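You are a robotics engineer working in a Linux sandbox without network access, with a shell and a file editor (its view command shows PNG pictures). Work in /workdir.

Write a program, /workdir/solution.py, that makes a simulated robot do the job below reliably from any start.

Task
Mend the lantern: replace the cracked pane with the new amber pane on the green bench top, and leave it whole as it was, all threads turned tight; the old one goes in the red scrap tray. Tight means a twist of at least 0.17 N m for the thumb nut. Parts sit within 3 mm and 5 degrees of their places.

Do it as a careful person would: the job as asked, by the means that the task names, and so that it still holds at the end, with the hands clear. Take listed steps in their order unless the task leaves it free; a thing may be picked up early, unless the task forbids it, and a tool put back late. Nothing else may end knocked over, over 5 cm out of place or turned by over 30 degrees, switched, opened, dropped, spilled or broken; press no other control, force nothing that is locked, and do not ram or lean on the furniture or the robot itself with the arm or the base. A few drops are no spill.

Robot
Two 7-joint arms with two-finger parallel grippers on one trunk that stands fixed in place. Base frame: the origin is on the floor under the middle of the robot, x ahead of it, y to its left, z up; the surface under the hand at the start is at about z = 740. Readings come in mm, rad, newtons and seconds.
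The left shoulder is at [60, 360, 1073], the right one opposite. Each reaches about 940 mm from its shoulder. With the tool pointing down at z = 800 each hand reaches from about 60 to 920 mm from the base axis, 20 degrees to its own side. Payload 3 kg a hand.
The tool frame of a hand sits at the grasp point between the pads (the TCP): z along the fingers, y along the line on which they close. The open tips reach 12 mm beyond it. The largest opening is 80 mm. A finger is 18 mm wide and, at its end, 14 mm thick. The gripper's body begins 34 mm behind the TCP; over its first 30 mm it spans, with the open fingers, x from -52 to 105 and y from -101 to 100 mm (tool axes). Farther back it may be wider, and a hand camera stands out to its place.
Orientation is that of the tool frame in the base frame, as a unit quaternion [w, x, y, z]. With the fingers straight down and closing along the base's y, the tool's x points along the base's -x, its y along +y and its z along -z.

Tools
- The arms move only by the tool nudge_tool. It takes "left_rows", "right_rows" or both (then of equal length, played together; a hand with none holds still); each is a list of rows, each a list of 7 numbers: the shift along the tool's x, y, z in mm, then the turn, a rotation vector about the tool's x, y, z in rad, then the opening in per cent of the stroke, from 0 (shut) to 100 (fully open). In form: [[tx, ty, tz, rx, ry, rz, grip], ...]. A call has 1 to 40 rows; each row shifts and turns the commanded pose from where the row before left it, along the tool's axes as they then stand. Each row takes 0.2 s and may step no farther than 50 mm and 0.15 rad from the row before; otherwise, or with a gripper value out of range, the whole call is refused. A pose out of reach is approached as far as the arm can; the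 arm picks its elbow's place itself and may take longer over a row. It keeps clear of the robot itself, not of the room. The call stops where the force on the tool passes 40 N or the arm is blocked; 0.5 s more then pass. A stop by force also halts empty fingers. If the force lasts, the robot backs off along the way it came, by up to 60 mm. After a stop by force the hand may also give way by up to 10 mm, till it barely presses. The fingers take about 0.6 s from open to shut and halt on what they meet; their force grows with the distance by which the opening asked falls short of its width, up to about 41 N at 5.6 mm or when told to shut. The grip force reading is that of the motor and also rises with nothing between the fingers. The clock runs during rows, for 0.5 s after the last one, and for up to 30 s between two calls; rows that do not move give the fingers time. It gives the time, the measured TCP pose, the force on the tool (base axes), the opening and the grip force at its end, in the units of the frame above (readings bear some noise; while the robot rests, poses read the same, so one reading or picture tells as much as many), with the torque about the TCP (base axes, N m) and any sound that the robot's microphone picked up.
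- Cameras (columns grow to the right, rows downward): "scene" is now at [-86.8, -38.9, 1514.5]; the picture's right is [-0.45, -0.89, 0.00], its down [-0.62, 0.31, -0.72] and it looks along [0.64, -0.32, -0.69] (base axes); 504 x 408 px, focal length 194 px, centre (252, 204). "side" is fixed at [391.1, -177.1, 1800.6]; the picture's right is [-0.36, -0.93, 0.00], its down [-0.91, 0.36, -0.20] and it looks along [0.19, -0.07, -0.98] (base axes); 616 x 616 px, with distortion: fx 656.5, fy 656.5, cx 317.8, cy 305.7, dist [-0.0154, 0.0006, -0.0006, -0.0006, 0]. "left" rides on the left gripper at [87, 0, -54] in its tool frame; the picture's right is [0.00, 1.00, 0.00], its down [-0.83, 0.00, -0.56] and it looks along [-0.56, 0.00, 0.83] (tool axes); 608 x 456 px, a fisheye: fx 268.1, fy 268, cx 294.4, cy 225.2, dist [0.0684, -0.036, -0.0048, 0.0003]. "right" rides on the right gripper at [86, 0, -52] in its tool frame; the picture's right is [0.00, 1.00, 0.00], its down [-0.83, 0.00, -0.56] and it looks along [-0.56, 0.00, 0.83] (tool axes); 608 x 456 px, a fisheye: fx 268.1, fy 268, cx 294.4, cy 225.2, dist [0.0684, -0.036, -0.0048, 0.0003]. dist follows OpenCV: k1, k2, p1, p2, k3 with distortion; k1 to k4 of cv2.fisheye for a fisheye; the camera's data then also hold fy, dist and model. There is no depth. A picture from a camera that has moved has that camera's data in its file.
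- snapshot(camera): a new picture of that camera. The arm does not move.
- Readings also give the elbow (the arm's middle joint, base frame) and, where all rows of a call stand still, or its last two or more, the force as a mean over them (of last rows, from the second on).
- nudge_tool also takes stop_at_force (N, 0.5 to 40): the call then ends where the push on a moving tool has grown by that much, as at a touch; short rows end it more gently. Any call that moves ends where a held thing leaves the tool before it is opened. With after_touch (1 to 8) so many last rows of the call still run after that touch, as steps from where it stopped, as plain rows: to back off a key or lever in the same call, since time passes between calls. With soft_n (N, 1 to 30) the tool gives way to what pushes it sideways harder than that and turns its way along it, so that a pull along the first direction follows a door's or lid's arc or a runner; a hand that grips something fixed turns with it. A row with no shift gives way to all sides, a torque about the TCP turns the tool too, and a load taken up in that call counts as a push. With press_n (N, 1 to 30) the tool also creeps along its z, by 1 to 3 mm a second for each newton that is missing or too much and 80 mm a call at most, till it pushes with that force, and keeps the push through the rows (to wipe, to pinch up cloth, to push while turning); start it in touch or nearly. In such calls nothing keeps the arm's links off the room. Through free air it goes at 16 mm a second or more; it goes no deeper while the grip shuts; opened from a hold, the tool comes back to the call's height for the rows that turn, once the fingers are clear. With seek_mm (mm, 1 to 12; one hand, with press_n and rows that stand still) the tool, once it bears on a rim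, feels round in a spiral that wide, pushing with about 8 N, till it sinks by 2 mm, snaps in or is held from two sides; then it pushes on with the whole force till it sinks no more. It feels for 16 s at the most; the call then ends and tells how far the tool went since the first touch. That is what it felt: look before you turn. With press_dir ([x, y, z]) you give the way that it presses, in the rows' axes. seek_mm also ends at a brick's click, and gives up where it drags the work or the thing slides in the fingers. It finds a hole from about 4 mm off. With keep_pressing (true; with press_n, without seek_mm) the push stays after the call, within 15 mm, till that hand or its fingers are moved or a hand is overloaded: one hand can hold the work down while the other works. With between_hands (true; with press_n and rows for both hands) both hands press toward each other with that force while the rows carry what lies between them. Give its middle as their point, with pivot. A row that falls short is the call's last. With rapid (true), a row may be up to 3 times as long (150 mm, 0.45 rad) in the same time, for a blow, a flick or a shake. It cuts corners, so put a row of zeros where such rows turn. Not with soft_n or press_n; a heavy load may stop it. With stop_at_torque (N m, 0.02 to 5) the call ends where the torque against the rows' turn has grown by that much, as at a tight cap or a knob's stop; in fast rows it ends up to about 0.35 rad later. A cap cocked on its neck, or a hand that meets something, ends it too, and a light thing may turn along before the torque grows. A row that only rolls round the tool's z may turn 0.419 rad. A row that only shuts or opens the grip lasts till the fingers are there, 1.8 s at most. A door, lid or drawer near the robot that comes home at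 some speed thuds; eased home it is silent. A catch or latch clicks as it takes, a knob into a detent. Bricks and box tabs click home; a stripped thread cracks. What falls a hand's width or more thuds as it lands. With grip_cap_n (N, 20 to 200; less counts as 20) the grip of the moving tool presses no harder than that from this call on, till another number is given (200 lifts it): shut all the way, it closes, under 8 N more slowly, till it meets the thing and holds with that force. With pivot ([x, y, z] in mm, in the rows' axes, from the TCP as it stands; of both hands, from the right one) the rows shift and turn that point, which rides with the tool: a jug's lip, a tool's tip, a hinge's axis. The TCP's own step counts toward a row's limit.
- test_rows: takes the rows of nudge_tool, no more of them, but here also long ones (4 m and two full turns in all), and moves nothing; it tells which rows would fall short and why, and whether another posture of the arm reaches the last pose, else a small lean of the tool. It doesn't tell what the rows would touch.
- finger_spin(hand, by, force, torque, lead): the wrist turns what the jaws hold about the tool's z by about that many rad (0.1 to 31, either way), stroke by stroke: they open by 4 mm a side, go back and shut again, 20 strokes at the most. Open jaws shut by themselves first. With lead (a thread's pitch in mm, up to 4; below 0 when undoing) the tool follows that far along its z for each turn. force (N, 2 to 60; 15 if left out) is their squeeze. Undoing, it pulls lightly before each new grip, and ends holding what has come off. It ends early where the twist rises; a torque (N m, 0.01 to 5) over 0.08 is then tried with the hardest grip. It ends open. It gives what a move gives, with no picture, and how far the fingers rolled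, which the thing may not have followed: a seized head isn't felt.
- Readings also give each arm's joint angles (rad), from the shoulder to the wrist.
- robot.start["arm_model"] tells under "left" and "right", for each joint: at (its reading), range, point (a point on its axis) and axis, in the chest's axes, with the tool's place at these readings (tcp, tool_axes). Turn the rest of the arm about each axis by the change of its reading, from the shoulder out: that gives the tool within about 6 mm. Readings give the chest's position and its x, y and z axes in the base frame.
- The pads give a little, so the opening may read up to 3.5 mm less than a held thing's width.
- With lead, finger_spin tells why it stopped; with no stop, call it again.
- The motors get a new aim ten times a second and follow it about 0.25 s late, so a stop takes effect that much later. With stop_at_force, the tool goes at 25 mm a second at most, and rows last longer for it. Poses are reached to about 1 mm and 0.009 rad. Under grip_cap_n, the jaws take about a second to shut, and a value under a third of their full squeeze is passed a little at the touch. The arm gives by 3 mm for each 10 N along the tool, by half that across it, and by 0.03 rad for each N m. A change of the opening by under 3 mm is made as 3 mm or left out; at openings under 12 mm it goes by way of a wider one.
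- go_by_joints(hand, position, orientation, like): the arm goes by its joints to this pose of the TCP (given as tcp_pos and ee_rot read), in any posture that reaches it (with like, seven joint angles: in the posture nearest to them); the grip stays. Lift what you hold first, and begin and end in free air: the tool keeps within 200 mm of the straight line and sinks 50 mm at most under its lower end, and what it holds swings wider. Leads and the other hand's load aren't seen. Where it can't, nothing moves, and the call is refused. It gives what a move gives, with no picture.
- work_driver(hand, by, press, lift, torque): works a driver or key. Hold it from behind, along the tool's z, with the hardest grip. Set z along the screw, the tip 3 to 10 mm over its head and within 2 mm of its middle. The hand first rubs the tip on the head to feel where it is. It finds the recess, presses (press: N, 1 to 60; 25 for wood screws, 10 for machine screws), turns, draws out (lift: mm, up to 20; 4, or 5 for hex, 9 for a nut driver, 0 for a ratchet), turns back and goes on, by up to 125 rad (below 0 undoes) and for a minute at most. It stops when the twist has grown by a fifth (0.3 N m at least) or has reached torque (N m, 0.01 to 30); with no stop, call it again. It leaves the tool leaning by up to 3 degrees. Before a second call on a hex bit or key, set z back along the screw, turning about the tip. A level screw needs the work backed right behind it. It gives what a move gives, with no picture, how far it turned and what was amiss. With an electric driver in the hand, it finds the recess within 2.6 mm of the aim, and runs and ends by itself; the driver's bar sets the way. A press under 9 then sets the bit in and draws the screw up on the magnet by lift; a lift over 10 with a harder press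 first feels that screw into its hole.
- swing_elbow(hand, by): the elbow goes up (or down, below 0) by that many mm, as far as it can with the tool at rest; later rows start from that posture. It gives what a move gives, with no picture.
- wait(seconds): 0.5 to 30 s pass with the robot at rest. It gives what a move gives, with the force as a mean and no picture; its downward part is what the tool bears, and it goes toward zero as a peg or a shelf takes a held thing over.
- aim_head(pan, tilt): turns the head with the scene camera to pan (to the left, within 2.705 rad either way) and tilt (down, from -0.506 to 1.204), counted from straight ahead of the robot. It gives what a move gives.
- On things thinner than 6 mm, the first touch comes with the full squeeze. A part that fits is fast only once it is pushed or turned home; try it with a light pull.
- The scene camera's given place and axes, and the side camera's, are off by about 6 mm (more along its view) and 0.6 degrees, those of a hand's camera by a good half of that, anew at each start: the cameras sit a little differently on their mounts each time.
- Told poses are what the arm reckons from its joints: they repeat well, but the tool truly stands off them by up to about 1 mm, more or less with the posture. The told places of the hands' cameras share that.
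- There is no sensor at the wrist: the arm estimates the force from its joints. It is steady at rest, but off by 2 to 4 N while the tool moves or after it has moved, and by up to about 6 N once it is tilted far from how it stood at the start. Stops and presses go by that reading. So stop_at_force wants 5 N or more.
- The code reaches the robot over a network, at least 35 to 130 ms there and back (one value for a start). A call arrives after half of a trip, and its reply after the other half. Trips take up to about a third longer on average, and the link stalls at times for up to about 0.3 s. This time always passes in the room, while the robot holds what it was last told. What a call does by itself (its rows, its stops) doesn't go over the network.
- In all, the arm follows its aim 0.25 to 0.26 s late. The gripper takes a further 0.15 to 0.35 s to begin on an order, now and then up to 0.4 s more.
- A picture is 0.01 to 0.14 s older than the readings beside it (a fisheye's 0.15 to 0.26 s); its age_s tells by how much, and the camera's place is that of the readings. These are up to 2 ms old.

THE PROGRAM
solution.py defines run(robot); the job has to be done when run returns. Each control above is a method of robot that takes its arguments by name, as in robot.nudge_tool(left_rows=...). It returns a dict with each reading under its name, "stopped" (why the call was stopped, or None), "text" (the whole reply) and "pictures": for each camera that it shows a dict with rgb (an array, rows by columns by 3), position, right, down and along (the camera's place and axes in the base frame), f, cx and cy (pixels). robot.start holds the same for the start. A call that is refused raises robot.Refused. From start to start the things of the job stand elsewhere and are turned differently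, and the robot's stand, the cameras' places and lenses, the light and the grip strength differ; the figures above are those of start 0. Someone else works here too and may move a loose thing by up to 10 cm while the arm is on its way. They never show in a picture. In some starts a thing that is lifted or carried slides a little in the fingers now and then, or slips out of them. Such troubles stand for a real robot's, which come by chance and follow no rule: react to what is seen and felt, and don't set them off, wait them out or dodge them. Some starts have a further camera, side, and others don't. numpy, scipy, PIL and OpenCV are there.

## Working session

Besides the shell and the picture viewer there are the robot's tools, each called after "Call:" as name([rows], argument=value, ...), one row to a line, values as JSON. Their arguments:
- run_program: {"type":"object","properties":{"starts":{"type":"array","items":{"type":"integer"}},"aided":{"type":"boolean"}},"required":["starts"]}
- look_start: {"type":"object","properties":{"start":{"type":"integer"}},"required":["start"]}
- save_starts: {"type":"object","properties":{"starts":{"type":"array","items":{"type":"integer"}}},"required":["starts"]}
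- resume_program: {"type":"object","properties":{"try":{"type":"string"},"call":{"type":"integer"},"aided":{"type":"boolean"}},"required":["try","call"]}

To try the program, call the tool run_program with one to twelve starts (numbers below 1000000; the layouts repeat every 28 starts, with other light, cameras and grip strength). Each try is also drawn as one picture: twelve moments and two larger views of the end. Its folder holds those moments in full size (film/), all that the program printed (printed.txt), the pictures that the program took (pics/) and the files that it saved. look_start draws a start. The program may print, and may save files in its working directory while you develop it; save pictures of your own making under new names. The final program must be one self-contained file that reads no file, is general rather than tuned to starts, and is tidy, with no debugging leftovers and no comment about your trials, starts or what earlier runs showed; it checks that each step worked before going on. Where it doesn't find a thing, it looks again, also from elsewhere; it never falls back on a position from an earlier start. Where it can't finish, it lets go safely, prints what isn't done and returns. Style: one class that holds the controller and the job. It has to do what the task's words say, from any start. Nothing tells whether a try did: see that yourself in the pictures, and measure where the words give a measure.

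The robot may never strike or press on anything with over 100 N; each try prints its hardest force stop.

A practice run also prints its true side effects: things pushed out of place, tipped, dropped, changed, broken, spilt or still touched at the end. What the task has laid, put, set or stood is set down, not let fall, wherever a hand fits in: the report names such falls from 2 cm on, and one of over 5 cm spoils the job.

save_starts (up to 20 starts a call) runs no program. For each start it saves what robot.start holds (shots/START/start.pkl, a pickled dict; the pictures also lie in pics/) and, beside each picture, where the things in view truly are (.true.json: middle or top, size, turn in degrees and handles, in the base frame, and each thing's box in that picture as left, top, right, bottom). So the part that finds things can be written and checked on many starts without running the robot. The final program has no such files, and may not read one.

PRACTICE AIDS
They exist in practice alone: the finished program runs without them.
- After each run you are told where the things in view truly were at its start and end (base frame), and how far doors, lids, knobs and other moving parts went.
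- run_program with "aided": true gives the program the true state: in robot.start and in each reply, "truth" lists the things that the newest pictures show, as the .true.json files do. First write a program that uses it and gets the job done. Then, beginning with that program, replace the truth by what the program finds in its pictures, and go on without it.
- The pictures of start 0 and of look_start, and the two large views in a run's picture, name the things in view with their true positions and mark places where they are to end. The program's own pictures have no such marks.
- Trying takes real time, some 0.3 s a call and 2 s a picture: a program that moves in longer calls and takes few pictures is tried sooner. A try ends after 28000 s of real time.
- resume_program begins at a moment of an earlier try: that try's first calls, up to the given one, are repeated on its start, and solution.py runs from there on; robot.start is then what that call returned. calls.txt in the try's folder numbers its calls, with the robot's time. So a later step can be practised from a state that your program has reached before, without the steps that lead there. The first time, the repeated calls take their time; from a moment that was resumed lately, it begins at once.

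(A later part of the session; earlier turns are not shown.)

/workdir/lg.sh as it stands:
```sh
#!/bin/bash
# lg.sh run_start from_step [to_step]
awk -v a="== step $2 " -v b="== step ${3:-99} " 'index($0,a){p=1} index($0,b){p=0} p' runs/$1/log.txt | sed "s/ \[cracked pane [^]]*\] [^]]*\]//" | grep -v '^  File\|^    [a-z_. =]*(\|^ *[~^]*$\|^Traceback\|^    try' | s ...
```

```bash
cd /workdir && cat src/a_geometry.py src/b_models.py src/c_vision.py
```

```text
"""Mend the lantern: take it apart, swap the cracked pane and put it together again.

One arm does the work and looks with its own camera. Parts are found by their colours and then
placed exactly by fitting the edges of a small solid model to the pictures. Lengths are in mm,
angles in rad, and a pose is a 4 x 4 matrix in the base frame.
"""
from types import SimpleNamespace as Record

import cv2
import numpy as np
from scipy.spatial.transform import Rotation

# ---------------------------------------------------------------------------------- poses

UP = np.array([0.0, 0.0, 1.0])


def pose(place=(0, 0, 0), turn=(0, 0, 0)):
    """The pose with this origin and this rotation vector."""
    T = np.eye(4)
    T[:3, :3] = Rotation.from_rotvec(turn).as_matrix()
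    T[:3, 3] = place
    return T


def upright(x, y, z, yaw):
    return pose((x, y, z), (0, 0, yaw))


def tool_down(place, yaw):
    """The tool pointing down, its x (the camera's side) toward yaw."""
    return pose(place, (0, 0, yaw)) @ pose(turn=(np.pi, 0, 0))


def shifted(T, by):
    return pose(by) @ T


def raised(T, by):
    return shifted(T, (0, 0, by))


def at_height(T, z):
    return raised(T, z - T[2, 3])


def inverse(T):
    return np.linalg.inv(T)


def carry_points(T, points):
    return np.asarray(points, float) @ T[:3, :3].T + T[:3, 3]


def yaw_of(T):
    return np.arctan2(T[1, 0], T[0, 0])


def heading(yaw):
    return np.array([np.cos(yaw), np.sin(yaw), 0.0])


def bearing(vector):
    return np.arctan2(vector[1], vector[0])


def wrapped(angle, period=2 * np.pi):
    return (angle + period / 2) % period - period / 2


def turn_between(A, B):
    """The rotation vector from A to B, in A's axes."""
    return Rotation.from_matrix(A[:3, :3].T @ B[:3, :3]).as_rotvec()


def gap(A, B):
    """The level distance between two poses."""
    return np.linalg.norm(A[:2, 3] - B[:2, 3])


def unit(vectors):
    return vectors / (np.linalg.norm(vectors, axis=-1, keepdims=True) + 1e-9)


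# --------------------------------------------------------------------------------- models

# How the sides and the top of each material look, once the bench top is scaled to its colour here.
COLOURS = {"bench": ((92, 120, 105), (92, 120, 105)), "black": ((20, 20, 20), (38, 40, 40)),
           "wood": ((42, 33, 23), (88, 67, 56)), "white": ((125, 128, 127), (125, 128, 127)),
           "amber": ((100, 70, 28), (150, 95, 28)), "brass": ((45, 42, 12), (120, 100, 45)),
           "red": ((108, 21, 20), (130, 30, 30)), "pine": ((85, 80, 55), (185, 170, 125)),
           "hand": ((0, 0, 0), (0, 0, 0))}
MATERIALS = list(COLOURS)
PALETTE = np.array(list(COLOURS.values()), float)
# The range of log(red / green), log(blue / green) and brightness in which each is recognised.
TINTS = {"bench": ((-0.5, -0.13), (-0.32, -0.03), (22, 175)), "black": ((-0.11, 0.13), (-0.13, 0.13), (0, 75)),
         "wood": ((0.12, 0.45), (-0.4, -0.06), (15, 110)), "white": ((-0.12, 0.14), (-0.14, 0.12), (80, 400)),
         "amber": ((0.2, 0.9), (-2.5, -0.42), (30, 220)), "brass": ((-0.05, 0.32), (-2.5, -0.42), (40, 400)),
         "red": ((0.5, 3.0), (-0.3, 0.3), (20, 200)), "pine": ((0.02, 0.25), (-0.45, -0.16), (105, 400))}


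def solid(material, x, y, z, round_=False, sharp=True):
    """A box or an upright cylinder between these bounds; sharp if its edges can be trusted."""
    low, high = np.sort(np.array([x, y, z], float)).T
    return Record(material=MATERIALS.index(material), middle=(low + high) / 2,
                  half=(high - low) / 2, round=round_, sharp=sharp)


def rod(material, radius, z, x=0.0, y=0.0, sharp=True):
    return solid(material, (x - radius, x + radius), (y - radius, y + radius), z, True, sharp)


def moved(solids, T):
    """The solids in a pose that turns them by right angles only."""
    return [Record(**{**vars(s), "middle": carry_points(T, s.middle), "half": np.abs(T[:3, :3]) @ s.half})
            for s in solids]


def thing(solids, T, **more):
    return Record(solids=solids, T=T, **more)


def ring(material, outer, inner, z):
    """Four bars around an opening; outer and inner are the half sizes in x and y."""
    return ([solid(material, (-outer[0], outer[0]), (s * inner[1], s * outer[1]), z) for s in (-1, 1)]
            + [solid(material, (s * inner[0], s * outer[0]), (-inner[1], inner[1]), z) for s in (-1, 1)])


def fingers(width):
    """The fingers at this opening, in the tool frame."""
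    return ([solid("hand", (-10, 10), (s * width / 2, s * (width / 2 + 14)), (-10, 11)) for s in (-1, 1)]
            + [solid("hand", (-11, 11), (s * (width / 2 + 4), s * (width / 2 + 28)), (-36, -8)) for s in (-1, 1)])


PALM = [solid("hand", (-52, 27), (-101, 101), (-50, -36))]  # what hides things from the hand's camera
HAND = [solid("hand", (-25, 25), (-101, 101), (-100, -34)), solid("hand", (-52, 0), (-22, 22), (-100, -47)),
        solid("hand", (0, 72), (-22, 22), (-110, -68)), solid("hand", (70, 105), (-22, 22), (-100, -47)),
        rod("hand", 50, (-270, -100))]

# Every part has its origin in the middle of its underside.
WALL = 52.0  # from the lantern's axis to its panes, and to its studs in x and y
PANE_TOP, POST_TOP, STUD_TOP = 87.0, 100.0, 134.0
SEAT = {"pane": 12.0, "frame": 100.0, "roof": 114.0, "nut": 120.0}  # heights in the lantern
STUDS = [(-WALL, -WALL), (WALL, WALL)]
POSTS = [solid("white", (a * 42, a * 62), (b * 42, b * 62), (12, POST_TOP)) for a in (-1, 1) for b in (-1, 1)]
BODY = [solid("white", (-68, 68), (-68, 68), (0, 12)), rod("white", 20, (12, 62), sharp=False), *POSTS,
        *[rod("brass", 3, (POST_TOP, STUD_TOP - 2), x, y) for x, y in STUDS]]
PANE = [solid("amber", (-46.5, 46.5), (-2.5, 2.5), (0, PANE_TOP))]
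FRAME = ring("wood", (64, 64), (40, 40), (0, 14))
ROOF = [solid("black", (-64, 64), (-64, 64), (0, 6)), rod("black", 34, (6, 16), sharp=False),
        rod("black", 22, (16, 26), sharp=False), rod("black", 13.5, (26, 48), sharp=False)]
NUT = [rod("brass", 12.2, (8, 19)), rod("brass", 8, (0, 8)), rod("brass", 9, (21.9, 22))]
RACK = [solid("pine", (-61.5, 61.5), (-21.5, 21.5), (-8, 16))]
TRAY = ring("red", (85, 75), (81, 71), (0, 25)) + [solid("red", (-81, 81), (-71, 71), (0, 4), sharp=False)]

ROOM_WALL = [solid("white", (-600, 600), (0, 10), (0, 500))]
BOARD = [solid("white", (-210, 210), (-1.5, 1.5), (0, 300))]  # the leaflet is a tent of two of these
BOARDS = [pose((0, -66.5, 0), (-0.262, 0, 0)), pose((0, 89, 0), (0.262, 0, 0))]

# --------------------------------------------------------------------------------- vision

FLAT = (20, 20, 0, 0, 0, 0.3)  # the play of a thing that stands on the bench
CELL = 4.0  # the grid of the map of the bench


def make_view(picture, mount=np.eye(4), hidden_by=()):
    """A picture with its colours scaled to the bench top's, and the camera that took it."""
    rgb = picture["rgb"].astype(np.float32)
    soft = cv2.GaussianBlur(rgb, (0, 0), 1.5)[::3, ::3].reshape(-1, 3) + 1
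    red, green, blue = np.log(soft).T
    bench = soft[(2 * green - red - blue > 0.3) & (green > red + 0.05) & (green > blue) & (soft[:, 1] > 40)]
    if len(bench) > 100:
        rgb *= PALETTE[0, 0] / np.median(bench[bench[:, 1] >= np.median(bench[:, 1])], 0)
    told = np.eye(4)
    told[:3] = np.stack([picture[k] for k in ("right", "down", "along", "position")], 1)
    rgb = cv2.GaussianBlur(rgb, (0, 0), 0.7)
    yellow = 100 * (1 - (rgb[..., 2:] + 8) / (rgb[..., :2].max(-1, keepdims=True) + 8))
    return Record(rgb=rgb, channels=np.dstack([rgb, yellow]), told=told, T=told @ mount, hidden_by=list(hidden_by),
                  focal=np.array([picture["f"], picture.get("fy", picture["f"])]),
                  centre=np.array([picture["cx"], picture["cy"]]),
                  dist=picture["dist"] if picture.get("model") == "fisheye" else None)


def lens(view, angle):
    """How far from the centre, in focal lengths, a ray at this angle to the axis is imaged."""
    if view.dist is None:
        return np.tan(np.minimum(angle, 1.5))
    return angle * np.polyval([*view.dist[::-1], 1.0], np.minimum(angle, 1.3) ** 2)


def project(view, points, T=None):
    T = view.T if T is None else T
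    local = (points - T[:3, 3]) @ T[:3, :3]
    radius = np.hypot(local[..., 0], local[..., 1]) + 1e-9
    scale = lens(view, np.arctan2(radius, local[..., 2])) / radius
    return local[..., :2] * scale[..., None] * view.focal + view.centre


def rays_through(view, pixels):
    flat = (pixels - view.centre) / view.focal
    table = np.linspace(0, 1.45, 300)
    angle = np.interp(np.linalg.norm(flat, axis=-1), lens(view, table), table)[..., None]
    return np.concatenate([unit(flat) * np.sin(angle), np.cos(angle)], -1) @ view.T[:3, :3].T


def in_picture(view, pixels, margin=3):
    rows, columns = view.rgb.shape[:2]
    inside = ((pixels > margin) & (pixels < (columns - margin, rows - margin))).all(-1)
    if view.dist is not None:
        inside &= np.linalg.norm((pixels - view.centre) / view.focal, axis=-1) < 1.1
    return inside


def sample(image, pixels):
    pixels = pixels.astype(np.float32)
    return cv2.remap(image, pixels[..., 0], pixels[..., 1], cv2.INTER_LINEAR)


def cast(origin, rays, things):
    """For each ray the distance to the first solid, its material and whether its top is hit."""
    depth = np.full(len(rays), np.inf)
    material = np.zeros(len(rays), int)
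    top = np.zeros(len(rays), bool)
    for item in things:
        start = carry_points(inverse(item.T), origin)
        ways = rays @ item.T[:3, :3] + 1e-12
        for s in item.solids:
            o = start - s.middle
            close = np.flatnonzero((ways @ o) ** 2 > o @ o - s.half @ s.half)
            way = ways[close]
            a, b = (-s.half - o) / way, (s.half - o) / way
            near, far = np.minimum(a, b), np.maximum(a, b)
            if s.round:
                square = (way[:, :2] ** 2).sum(1)
                middle = -(way[:, :2] @ o[:2]) / square
                spread = middle ** 2 - (o[:2] @ o[:2] - s.half[0] ** 2) / square
                spread = np.where(spread > 0, np.sqrt(np.abs(spread)), -1e6)
                near[:, :2], far[:, :2] = (middle - spread)[:, None], (middle + spread)[:, None]
            enter = near.max(1)
            hit = (enter < far.min(1)) & (enter > 0) & (enter < depth[close])
            depth[close[hit]], material[close[hit]], top[close[hit]] = enter[hit], s.material, (near[:, 2] == enter)[hit]
    return depth, material, top


def edge_points(solids, eye=np.zeros(3)):
    """Points along the solids' edges and outlines as seen from eye, and the edges' directions."""
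    points, directions = [], []

    def line(middle, axis, half):
        count = max(2, int(half / 1.5))
        direction = np.eye(3)[axis]
        points.append(middle + np.outer((np.arange(count) + 0.5) / count * 2 - 1, direction * half))
        directions.append(np.tile(direction, (count, 1)))

    for s in solids:
        if s.round:
            around = np.linspace(0, 2 * np.pi, int(8 + 3 * s.half[0]), endpoint=False)
            outward = np.stack([np.cos(around), np.sin(around), 0 * around], 1)
            toward = eye - s.middle
            graze = np.arccos(min(1.0, s.half[0] / (np.hypot(*toward[:2]) + 1e-9)))
            for sign in (-1, 1):
                points.append(s.middle + outward * s.half[0] + sign * s.half[2] * UP)
                directions.append(np.cross(UP, outward))
                line(s.middle + heading(bearing(toward) + sign * graze) * s.half[0], 2, s.half[2])
        else:
            for axis in range(3):
                for signs in ((0, 1, 1), (0, 1, -1), (0, -1, 1), (0, -1, -1)):
                    line(s.middle + np.roll(signs, axis) * s.half, axis, s.half[axis])
    return np.concatenate(points), np.concatenate(directions)


def find_edges(view, item, others, reach):
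    """Look, up to reach pixels across each visible edge of the item, for the change of colour
    that is due there. Gives the model points, the pixels found, their normals and weights."""
    eye = view.T[:3, 3]
    points, directions = edge_points([s for s in item.solids if s.sharp], carry_points(inverse(item.T), eye))
    world = carry_points(item.T, points)
    pixels = project(view, world)
    along = project(view, carry_points(item.T, points + directions)) - pixels
    normals = unit(along)[:, ::-1] * (1, -1)
    sides = np.concatenate([pixels - normals, pixels + normals])
    hits = cast(eye, rays_through(view, sides), [item, *others, *view.hidden_by])
    depth, material, top = (h.reshape(2, -1) for h in hits)
    distance = np.linalg.norm(world - eye, axis=1)
    own = cast(eye, unit(world - eye), [item, *others, *view.hidden_by])[0] > distance - 1.0
    # Brass mirrors its surroundings, so its outline is told by its yellowness alone.
    brass = np.diff((material == MATERIALS.index("brass")) * 100.0, axis=0).T
    change = np.hstack([np.diff(PALETTE[material, top.astype(int)], axis=0)[0] * (brass == 0), brass])
    keep = (own & np.isfinite(depth).any(0) & (np.linalg.norm(change, axis=1) > 25)
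            & (material != MATERIALS.index("hand")).all(0) & in_picture(view, pixels, reach + 2))
    points, pixels, normals, change = points[keep], pixels[keep], normals[keep], unit(change[keep])
    if not keep.any():
        return points, pixels, normals, np.zeros(0)
    offsets = np.arange(-reach - 1.5, reach + 1.6, 0.5)
    profile = (sample(view.channels, pixels[:, None] + normals[:, None] * offsets[:, None]) * change[:, None]).sum(-1)
    slope, offsets = profile[:, 4:] - profile[:, :-4], offsets[2:-2]
    peak = (slope[:, 1:-1] >= slope[:, :-2]) & (slope[:, 1:-1] > slope[:, 2:])
    merit = peak * np.sqrt(np.maximum(slope[:, 1:-1], 0)) / (1 + (offsets[1:-1] / reach) ** 2)
    best = merit.argmax(1) + 1
    before, here, after = (slope[np.arange(len(best)), best + k] for k in (-1, 0, 1))
    shift = offsets[best] + 0.25 * np.clip((after - before) / np.maximum(2 * here - before - after, 1e-6), -1, 1)
    weights = np.clip((here - 5) / 20, 0, 1) * (merit.max(1) > 0)
    return points, pixels + normals * shift[:, None], normals, weights


def fit(item, views, others=(), play=FLAT, reaches=(8, 5, 3, 2, 2), axes=None, mount_play=(0,) * 6):
    """Move the item, and with mount_play also the camera on its mount, till the edges agree.
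    play is how far it may be off along and about its own axes, or those given. Gives the pose,
    the share of the edges that were found where they are due, and their number."""
    spread = np.array([*play, *mount_play], float)
    free = np.flatnonzero(spread)
    axes = item.T if axes is None else axes
    offset, mount = inverse(axes) @ item.T, inverse(views[0].told) @ views[0].T
    state = np.zeros(12)

    def placed(s):
        return axes @ pose(s[:3], s[3:6]) @ offset

    def misses(s, found):
        T, camera = placed(s), mount @ pose(s[6:9], s[9:])
        return np.concatenate([((project(v, carry_points(T, points), v.told @ camera) - pixels) * normals).sum(1)
                               for v, (points, pixels, normals, _) in zip(views, found)])

    for reach in reaches:
        found = [find_edges(view, thing(item.solids, placed(state)), others, reach) for view in views]
        weights = np.concatenate([f[3] for f in found])
        if (weights > 0).sum() < 8:
            return Record(T=item.T, share=0.0, count=0)
        for _ in range(3):
            miss = misses(state, found)
            slopes = np.stack([(misses(state + np.eye(12)[k] * spread[k] * 1e-3, found) - miss) * 1e3 for k in free], 1)
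            trust = weights / (1 + (miss / (0.3 * reach)) ** 2)
            normal = slopes.T @ (slopes * trust[:, None]) + np.eye(len(free))
            state[free] -= spread[free] * np.linalg.solve(normal, slopes.T @ (trust * miss) + state[free] / spread[free])
        for view in views:
            view.T = view.told @ mount @ pose(state[6:9], state[9:])
    agreed = (np.abs(misses(state, found)) < 1.0) & (weights > 0)
    return Record(T=placed(state), share=agreed.mean(), count=int(agreed.sum()))


def likeness(view, material):
    """For each pixel 1 where it has the material's colour and -1 where it has not."""
    rgb = view.rgb + 8
    traits = np.log(rgb[..., 0] / rgb[..., 1]), np.log(rgb[..., 2] / rgb[..., 1]), view.rgb.mean(-1)
    inside = [(trait > low) & (trait < high) for trait, (low, high) in zip(traits, TINTS[material])]
    return np.all(inside, 0).astype(np.float32) * 2 - 1


def level_grid(middle, cells, step):
    """The points of a level square around middle, 2 * cells + 1 across."""
    ticks = np.arange(-cells, cells + 1) * step
    return middle + np.stack([*np.meshgrid(ticks, ticks), np.zeros((len(ticks),) * 2)], -1)


def plan_view(view, material, grid, others=()):
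    """The likeness to the material at each point of the grid; 0 where the point can't be seen."""
    pixels = project(view, grid)
    seen = in_picture(view, pixels)
    sight = grid[seen] - view.T[:3, 3]
    seen[seen] = cast(view.T[:3, 3], unit(sight), [*view.hidden_by, *others])[0] > np.linalg.norm(sight, axis=1) - 3
    return sample(likeness(view, material), pixels) * seen


def survey(views, material, grid, others):
    """The likeness to the material on the grid, as the mean of the views that see each point."""
    plans = np.array([plan_view(view, material, grid, others) for view in views])
    return (plans.sum(0) / np.maximum(np.count_nonzero(plans, 0), 1)).astype(np.float32)


def top_marks(solids, ground=None, rim=8.0):
    """A pattern for search: the tops of these solids have their colour and what lies around them
    has not. With ground, the height of the bench, there is bare bench around the whole."""
    ticks = np.arange(-110, 110.1, 2.0)
    points = np.stack(np.meshgrid(ticks, ticks), -1).reshape(-1, 2)

    def outside(group):
        return np.min([np.linalg.norm(points - s.middle[:2], axis=1) - s.half[0] if s.round
                       else (np.abs(points - s.middle[:2]) - s.half[:2]).max(1) for s in group], 0)

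    marks = []
    for material, level in sorted({(s.material, s.middle[2] + s.half[2]) for s in solids}):
        beyond = outside([s for s in solids if (s.material, s.middle[2] + s.half[2]) == (material, level)])
        marks += [(MATERIALS[material], level, points[(beyond < 0) & (beyond > -2 * rim)], 1),
                  (MATERIALS[material], level, points[(beyond > 1.5) & (beyond < 1.5 + rim)], -1)]
    if ground is not None:
        beyond = outside(solids)
        marks.append(("bench", ground, points[(beyond > rim) & (beyond < 3 * rim)], 1))
    return marks


def leaflet_marks():
    """A pattern for search: the white margins of the leaflet's front, and the bench before it."""
    def row(along, height, ahead=0.0):
        return np.stack([along, np.full(len(along), -68 + 0.268 * height - ahead)], 1)

    whole, ends, past = np.linspace(-205, 205, 60), np.r_[-207:-200:3, 201:208:3], np.r_[-226:-213:3, 214:227:3]
    return [("white", 4, row(whole, 4), 1), ("bench", 0, row(whole, 0, 6), 1), ("bench", 4, row(whole, 4), -1),
            ("white", 283, row(whole, 283), 1),
            *[("white", h, row(along, h), sign) for h in (40, 120) for along, sign in ((ends, 1), (past, -1))]]


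def search(views, marks, around, radius, yaws, others=(), step=2.5, count=3):
    """The best places for a pattern near the point around, whose z is the height of the part's
    foot. marks holds (material, height, points, 1 for is or -1 for is not). Gives (score, pose)."""
    extent = int(max(np.linalg.norm(points, axis=1).max() for _, _, points, _ in marks) / step) + 1
    cells = int(radius / step) + extent
    maps = {(material, level): survey(views, material, level_grid(around + level * UP, cells, step), others)
            for material, level in {mark[:2] for mark in marks}}
    scores = []
    for yaw in yaws:
        kernels = {key: np.zeros((2 * extent + 1,) * 2, np.float32) for key in maps}
        for material, level, points, sign in marks:
            at = np.round(points @ upright(0, 0, 0, yaw)[:2, :2].T / step).astype(int) + extent
            np.add.at(kernels[material, level], (at[:, 1], at[:, 0]), sign / len(points) / len(marks))
        scores.append(sum(cv2.matchTemplate(maps[key], kernels[key], cv2.TM_CCORR) for key in maps))
    scores, best = np.array(scores), []
    for _ in range(count):
        k, row, column = np.unravel_index(scores.argmax(), scores.shape)
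        x, y = around[:2] + (np.array([column, row]) + extent - cells) * step
        best.append((float(scores[k, row, column]), upright(x, y, around[2], yaws[k])))
        scores[:, max(0, row - 8):row + 9, max(0, column - 8):column + 9] = -1
    return best


def crack_share(view, T, things):
    """How much of the face of the pane at T is crossed by pale lines; -1 if it isn't seen well."""
    eye = view.T[:3, 3]
    toward = unit(carry_points(inverse(T), eye) - PANE[0].middle)
    x, z = np.meshgrid(np.arange(-36, 36.1, 1.0), np.arange(14, 74.1, 1.0))
    points = carry_points(T, np.stack([x, np.full_like(x, 2.5 * np.sign(toward[1])), z], -1))
    pixels, sight = project(view, points), (points - eye).reshape(-1, 3)
    clear = cast(eye, unit(sight), [*things, *view.hidden_by])[0] > np.linalg.norm(sight, axis=1) - 1
    seen = cv2.erode((clear.reshape(x.shape) & in_picture(view, pixels)).astype(np.uint8), np.ones((7, 7))) > 0
    if abs(toward[1]) < 0.45 or seen.mean() < 0.45:
        return -1.0
    blue = cv2.GaussianBlur(sample(view.rgb, pixels)[..., 2], (0, 0), 0.8)
    return (cv2.morphologyEx(blue, cv2.MORPH_TOPHAT, np.ones((11, 11)))[seen] > 10).mean()


def pane_shift(view, T):
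    """How far a pane that is seen edge-on stands from T along its length, by where its foot ends."""
    side = np.sign(carry_points(inverse(T), view.T[:3, 3])[0])
    along = np.arange(26.5, 66.6, 0.25)
    red, green, _ = sample(view.rgb, project(view, carry_points(T, np.outer(side * along, (1, 0, 0))))[None])[0].T
    return side * (along[2 + np.argmax((red - green)[:-4] - (red - green)[4:])] - 46.5)


def distance_to(item, points):
    """For each point its distance from the item; below 0 inside it."""
    local = carry_points(inverse(item.T), points)
    least = np.full(len(local), np.inf)
    for s in item.solids:
        beyond = np.abs(local - s.middle) - s.half
        if s.round:
            beyond = np.stack([np.linalg.norm((local - s.middle)[:, :2], axis=1) - s.half[0], beyond[:, 2]], 1)
        least = np.minimum(least, np.linalg.norm(np.maximum(beyond, 0), axis=1) + np.minimum(beyond.max(1), 0))
    return least


def outline(things):
    """Points on the things' edges, about 9 mm apart."""
    return np.concatenate([carry_points(item.T, edge_points(item.solids)[0][::3]) for item in things])


def footprint(item, corner):
    """The polygon that the item covers on a map whose first cell lies at corner."""
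    return cv2.convexHull(np.round((outline([item]) - corner)[:, :2] / CELL).astype(np.int32))
```

```bash
cd /workdir && W=170 ./lg.sh 032_start0 9 | tail -n 50
```

```text
  #255 [496] 10  p[551.0, -299.3, 883.0] F[-0.9, -0.9, 0.8] Mz-0.11 w36.1 q7 -3.014
  #256 [497] 2  p[552.0, -299.6, 881.9] F[0.0, 0.5, 1.4] Mz-0.09 w23.8 q7 -3.005
  #257 [502] 12 {'press_n': 10, 'stop_at_torque': 0.32} p[551.1, -298.9, 881.0] F[-5.0, 1.7, 5.8] Mz-0.01 w23.5 q7 1.525
  #258 [506] 14  p[551.9, -300.7, 877.7] F[-0.1, -1.3, 0.5] Mz-0.01 w35.6 q7 -3.002
  #259 [507] 2  p[550.8, -299.8, 881.3] F[-3.2, 0.6, 1.3] Mz-0.19 w23.5 q7 -3.0
  #260 [512] 12 {'press_n': 10, 'stop_at_torque': 0.32} p[551.1, -300.3, 880.6] F[-4.9, -0.9, 10.1] Mz-0.09 w23.5 q7 1.527
  #261 [516] 14  p[551.2, -298.7, 876.8] F[-1.1, -0.8, 2.0] Mz-0.15 w36.4 q7 -3.005
  #262 [518] 2  p[551.0, -300.2, 880.5] F[-1.5, -0.5, 1.5] Mz-0.12 w23.2 q7 -2.997
  #263 [525] 12 {'press_n': 10, 'stop_at_torque': 0.32} p[551.4, -300.3, 879.6] F[-5.0, -1.5, 10.9] Mz-0.11 w23.2 q7 1.532
  #264 [529] 14  p[551.0, -299.5, 876.2] F[-2.6, -1.0, 1.1] Mz0.0 w36.4 q7 -2.997
  #265 [530] 2  p[551.5, -299.9, 879.0] F[-1.4, -0.1, 0.5] Mz-0.15 w23.5 q7 -2.993
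  #266 [536] 12 {'press_n': 10, 'stop_at_torque': 0.32} p[551.3, -299.6, 878.0] F[-4.1, -1.4, 10.1] Mz-0.13 w23.5 q7 1.532
  #267 [539] 14  p[551.7, -299.4, 876.1] F[-0.7, -0.7, 1.2] Mz-0.15 w36.4 q7 -3.014
  #268 [540] 2  p[551.4, -299.9, 878.4] F[-2.0, -0.2, 1.8] Mz-0.07 w23.8 q7 -2.979
  #269 [544] 12 {'press_n': 10, 'stop_at_torque': 0.32} p[551.4, -299.9, 877.7] F[-4.2, -1.7, 10.3] Mz-0.15 w23.8 q7 1.529
  #270 [548] 14  p[551.2, -299.8, 875.0] F[-1.6, -0.8, 0.7] Mz-0.18 w35.8 q7 -2.991
  #271 [549] 2  p[551.0, -299.9, 877.6] F[-2.0, 0.1, 1.6] Mz-0.15 w23.8 q7 -2.993
  #272 [556] 12 {'press_n': 10, 'stop_at_torque': 0.32} p[551.7, -300.2, 876.9] F[-4.5, -2.0, 9.8] Mz0.16 w23.8 q7 1.529
  #273 [560] 14  p[550.6, -299.5, 874.1] F[-1.6, 0.8, 1.3] Mz-0.14 w35.8 q7 -3.009
  #274 [562] 2  p[551.8, -299.7, 876.5] F[-1.2, 0.3, 0.3] Mz-0.07 w24.1 q7 -2.988
  #275 [566] 12 {'press_n': 10, 'stop_at_torque': 0.32} p[551.3, -299.3, 875.6] F[-3.8, 0.4, 9.5] Mz-0.15 w24.1 q7 1.52
  #276 [570] 14  p[551.1, -300.0, 873.9] F[-2.1, -1.0, 0.9] Mz-0.11 w36.1 q7 -2.995
  #277 [571] 2  p[551.8, -299.3, 875.9] F[-0.7, -1.3, 2.4] Mz-0.04 w24.1 q7 -2.983
  #278 [574] 9 {'press_n': 10, 'stop_at_torque': 0.32} p[550.9, -299.4, 875.4] F[-6.7, -0.4, 9.3] Mz-0.07 w24.1 q7 0.141
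  #279 [574] 1 {'press_n': 10} p[550.9, -299.4, 875.4] F[-7.6, 2.5, 9.7] Mz-0.04 w24.1 q7 0.19
  #280 [575] 1 {'press_n': 10} p[551.2, -299.4, 875.4] F[-9.4, 1.4, 11.9] Mz-0.1 w24.1 q7 0.248
  #281 [576] 1 {'press_n': 10} p[551.8, -299.3, 875.1] F[-8.7, 3.3, 10.5] Mz-0.14 w24.1 q7 0.297
  #282 [577] 1 {'press_n': 10} p[551.8, -299.3, 875.1] F[-3.1, 1.8, 7.7] Mz-0.11 w24.1 q7 0.361
  #283 [578] 1 {'press_n': 10} p[551.9, -299.4, 875.1] F[-3.6, 3.8, 9.8] Mz-0.14 w24.1 q7 0.419
  #284 [578] 1 {'press_n': 10} p[551.9, -299.4, 875.1] F[-1.9, 4.6, 8.9] Mz-0.05 w24.1 q7 0.476
  #285 [579] 1 {'press_n': 10} p[551.7, -299.6, 875.1] F[0.6, 5.7, 8.3] Mz-0.05 w24.1 q7 0.534
  #286 [580] 1 {'press_n': 10} p[551.7, -299.7, 875.0] F[-0.9, 5.4, 11.9] Mz-0.13 w24.1 q7 0.597
  #287 [580] 1 {'press_n': 10} p[551.6, -299.8, 875.0] F[1.0, 3.8, 8.8] Mz-0.09 w24.1 q7 0.654
  #288 [581] 1 {'press_n': 10} p[551.6, -299.8, 875.0] F[1.0, 5.8, 10.2] Mz-0.05 w24.1 q7 0.71
  #289 [582] 1 {'press_n': 10} p[551.3, -299.9, 875.3] F[-0.8, 5.2, 9.8] Mz-0.08 w24.1 q7 0.771
  #290 [583] 1 {'press_n': 10} p[551.2, -300.0, 875.3] F[-0.8, 4.4, 10.7] Mz-0.11 w24.1 q7 0.826
  #291 [584] 1 {'press_n': 10} p[551.2, -300.0, 875.3] F[0.2, 2.6, 8.8] Mz0.02 w24.1 q7 0.885
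  #292 [584] 1 {'press_n': 10} p[551.2, -300.0, 875.2] F[1.8, 2.2, 11.0] Mz-0.06 w24.1 q7 0.946
  #293 [585] 1 {'press_n': 10} p[551.2, -300.0, 875.2] F[3.0, 2.5, 7.3] Mz-0.05 w24.1 q7 1.011
  #294 [586] 1 {'press_n': 10} p[551.2, -300.0, 875.2] F[-0.2, -0.2, 11.2] Mz0.0 w24.1 q7 1.061
  #295 [586] 1 {'press_n': 10} p[551.2, -300.0, 875.2] F[0.9, -1.6, 10.4] Mz0.06 w24.1 q7 1.119
  #296 [587] 1 {'press_n': 10} p[551.2, -299.9, 875.2] F[0.4, -0.8, 12.2] Mz0.05 w24.1 q7 1.18
  #297 [588] 1 {'press_n': 10} p[551.2, -299.9, 875.2] F[1.8, 0.9, 9.7] Mz-0.1 w24.1 q7 1.239
  #298 [589] 1 {'press_n': 10} p[551.2, -299.9, 875.2] F[-0.3, -1.8, 9.6] Mz0.09 w24.1 q7 1.297
  #299 [590] 1 {'press_n': 10} p[551.2, -299.8, 875.2] F[0.1, -3.7, 9.1] Mz-0.01 w24.1 q7 1.354
  #300 [590] 1 {'press_n': 10} p[551.2, -299.8, 875.1] F[0.0, -3.5, 9.9] Mz0.01 w24.1 q7 1.419
  #301 [593] 14  p[549.5, -299.2, 872.7] F[-1.9, 0.2, 2.2] Mz-0.14 w36.1 q7 -0.3 stops so far: 1, the hardest at 40 N row 9: the force on the tool passed its limit at 40 
Refused: row 1 steps farther than a row can; nothing moved
== end call 301 t 593 real 629 cpu 21
```

```bash
cd /workdir && W=190 ./lg.sh 032_start9 0 | tail -n 22; cat ed.py stub.py; cat t19.py | head -40; cat t15.py | head -30
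```

```text
  #3 [1] 1  p[624.3, -187.8, 1139.5] F[0.7, -0.7, -1.0] Mz0.04 w80.2 q7 0.302
  #4 [4] 11  p[299.7, -429.5, 1149.1] F[1.7, 0.1, -0.3] Mz0.06 w80.2 q7 -0.094
  #5 [5] 1  p[584.1, 293.5, 1140.4] F[0.3, -0.6, 2.6] Mz0.06 w80.2 q7 0.124
  #6 [9] 14  p[491.7, -91.6, 1110.6] F[1.3, -1.9, 0.8] Mz0.09 w80.2 q7 0.386
  #7 snap
  #8 [12] 15  p[677.2, 263.2, 1110.6] F[1.3, -0.7, 0.9] Mz0.0 w80.2 q7 -0.309
  #9 snap
  #10 [15] 10  p[637.7, 58.9, 1110.7] F[2.1, -2.0, 2.8] Mz-0.04 w80.2 q7 0.044
  #11 snap
  #12 [21] 25  p[664.2, 44.6, 1110.6] F[0.4, -1.7, 1.6] Mz-0.01 w80.2 q7 -2.758
  #13 snap
    search black [(0.72, '(669.2,49.2,740.0 144.9)'), (0.29, '(671.7,26.7,740.0 yaw127.7 tilt0.0)'), (0.29, '(666.7,71.7,740.0 yaw127.7 tilt0.0)')]
    fit white lantern 2v share 0.89 n962 (668.6,47.8,740.0 146.6) moved[-0.57 -1.37  0.  ] err[-0.37 -0.17  0.  ] -0.4
    search white [(0.67, '(676.2,388.2,740.0 -46.1)')]
    search white [(0.91, '(672.2,390.2,740.0 -47.2)')]
 > calibrate
  #14 [27] 11  p[716.7, -84.8, 910.8] F[1.9, -2.8, 1.3] Mz-0.06 w80.2 q7 -2.976
  #15 snap
    views = [self.look(place) for place in sorted(places, key=lambda T: self.attitude(T)[1])]
    raise RuntimeError("there is no clear way for the arm")
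RuntimeError: there is no clear way for the arm
== end call 15 t 27 real 27 cpu 4
def sub(path,old,new,count=1):
    p='/workdir/src/'+path;s=open(p).read()
    assert s.count(old)>=1,(path,old[:60])
    assert count!=1 or s.count(old)==1,('many',path,old[:60])
    open(p,'w').write(s.replace(old,new))
def block(path,start,end,new):
    p='/workdir/src/'+path;s=open(p).read()
    i=s.index(start);j=s.index(end,i+1) if end else len(s)
    open(p,'w').write(s[:i]+new+s[j:])
import sys;sys.path.insert(0,"/workdir")
import harness
def run(robot):
    harness.run(robot)
from dv import *
from layouts import layout
class R:
    start=pickle.load(open('shots/0/start.pkl','rb'))
def build(s):
    L=layout(s);R.start=pickle.load(open(f'shots/{s}/start.pkl','rb'));m=LanternMender(R)
    m.lantern.T=tpose(L['white lantern']);m.lantern.T[2,3]=740
    m.use('left' if m.lantern.T[1,3]>0 else 'right')
    if 'leaflet' in L:
        t=L['leaflet'];T=upright(*t['centre'][:2],740,np.radians(t['yaw']));m.fixtures=[thing(BOARD,T@b) for b in BOARDS]
    if 'red scrap tray' in L: m.tray.T=tpose(L['red scrap tray'])
    return m,L
if __name__=='__main__':
  out=[]
  for s in range(28):
    m,L=build(s);t=time.time();P=m.side_lookouts();t=time.time()-t
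    c=m.lantern.T[:3,3]
    best=[]
    for pane in m.panes:
        W=m.where(pane);o=unit((W[:3,3]-c)*(1,1,0))
        best.append(max(unit(carry_points(T,(87,0,-54))-W[:3,3]-43*UP)@o for T in P))
    out.append(f"{s}:{len(P)} "+'/'.join(f'{b:.2f}' for b in best))
  print(*out,t,sep=' | ')
from fits import *
import sys
def restore(run,k):
    ck=pickle.load(open(f'/workdir/runs/{run}/ck{k}.pkl','rb'));m=LanternMender.__new__(LanternMender);m.__dict__.update(ck['vars']);return m
def draw(m,extra=()):
    im=np.zeros((560,480,3),np.uint8);c=m.lantern.T[:2,3]
    f=lambda p:(int((p[0]-100)/2),int(280-(p[1]-(150 if c[1]>0 else -200))/2))
    for p,r in m.spots: cv2.circle(im,f(p),4,(0,int(min(255,r*2)),0) if r<106 else (0,255,255),-1)
    for p in outline(m.things()+list(extra)): cv2.circle(im,f(p),1,(255,80,80),-1)
    return im
if __name__=='__main__':
    mont([draw(restore(f'024_start{s}',3)) for s in (3,9,12,22)],4,'my/m.png')
```

```bash
cd /workdir && for s in 24 20; do W=150 ./lg.sh 032_start$s 9 | grep "press_n" | awk '{print $(NF-3), $NF}' | tr '\n' ';'; echo; W=170 ./lg.sh 032_start$s 9 | tail -n 4; done; ls runs/032_start0
```

```text
Mz0.12 -2.632;Mz-0.12 -2.656;torque the;Mz-0.17 0.232;Mz-0.19 0.178;Mz-0.16 0.115;Mz-0.1 0.066;Mz-0.02 0.009;Mz0.0 -0.047;Mz-0.02 -2.681;Mz-0.03 -2.7;Mz-0.17 -2.719;Mz-0.2 -2.733;torque the;Mz-0.14 -0.557;Mz-0.02 -0.618;Mz0.01 -0.672;Mz-0.03 -0.723;Mz0.0 -0.778;Mz-0.04 -0.834;Mz-0.04 -2.742;
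  #255 [526] 14  p[640.1, 107.8, 872.5] F[-0.5, 1.3, 1.2] Mz-0.18 w35.7 q7 -2.297 stops so far: 1, the hardest at 40 N row 5: the force on the tool passed its limit at 40
Refused: row 1 steps farther than a row can; nothing moved
== end call 255 t 526 real 540 cpu 22
Mz0.11 1.545;Mz0.13 1.564;Mz0.25 1.552;Mz0.05 1.569;Mz0.22 1.559;Mz0.18 1.548;Mz0.18 1.564;Mz-0.01 0.133;Mz0.18 0.187;Mz0.07 0.244;Mz0.23 0.307;Mz-0.04 0.367;Mz0.11 0.422;Mz-0.01 0.487;Mz0.01 0.546;Mz0.19 0.604;Mz0.24 0.667;Mz0.04 0.724;Mz-0.06 0.782;Mz0.17 0.846;Mz-0.01 0.911;Mz0.18 0.972;Mz-0.03 1.037;Mz0.05 1.093;Mz0.05 1.14;Mz0.24 1.206;Mz-0.12 1.267;Mz0.1 1.325;Mz0.15 1.389;Mz-0.01 1.442;Mz0.01 1.503;
  #258 [520] 14  p[455.5, -186.1, 872.6] F[0.9, 0.2, 1.0] Mz0.02 w35.5 q7 0.105 stops so far: 1, the hardest at 40 N row 8: the force on the tool passed its limit at 40 N
Refused: row 1 steps farther than a row can; nothing moved
== end call 258 t 520 real 541 cpu 21
calls.txt
ck0.pkl
ck1.pkl
ck2.pkl
ck3.pkl
ck4.pkl
ck5.pkl
ck6.pkl
ck7.pkl
ck8.pkl
ck9.pkl
film
film.png
fits.pkl
log.txt
pics
printed.txt
solution.py
```

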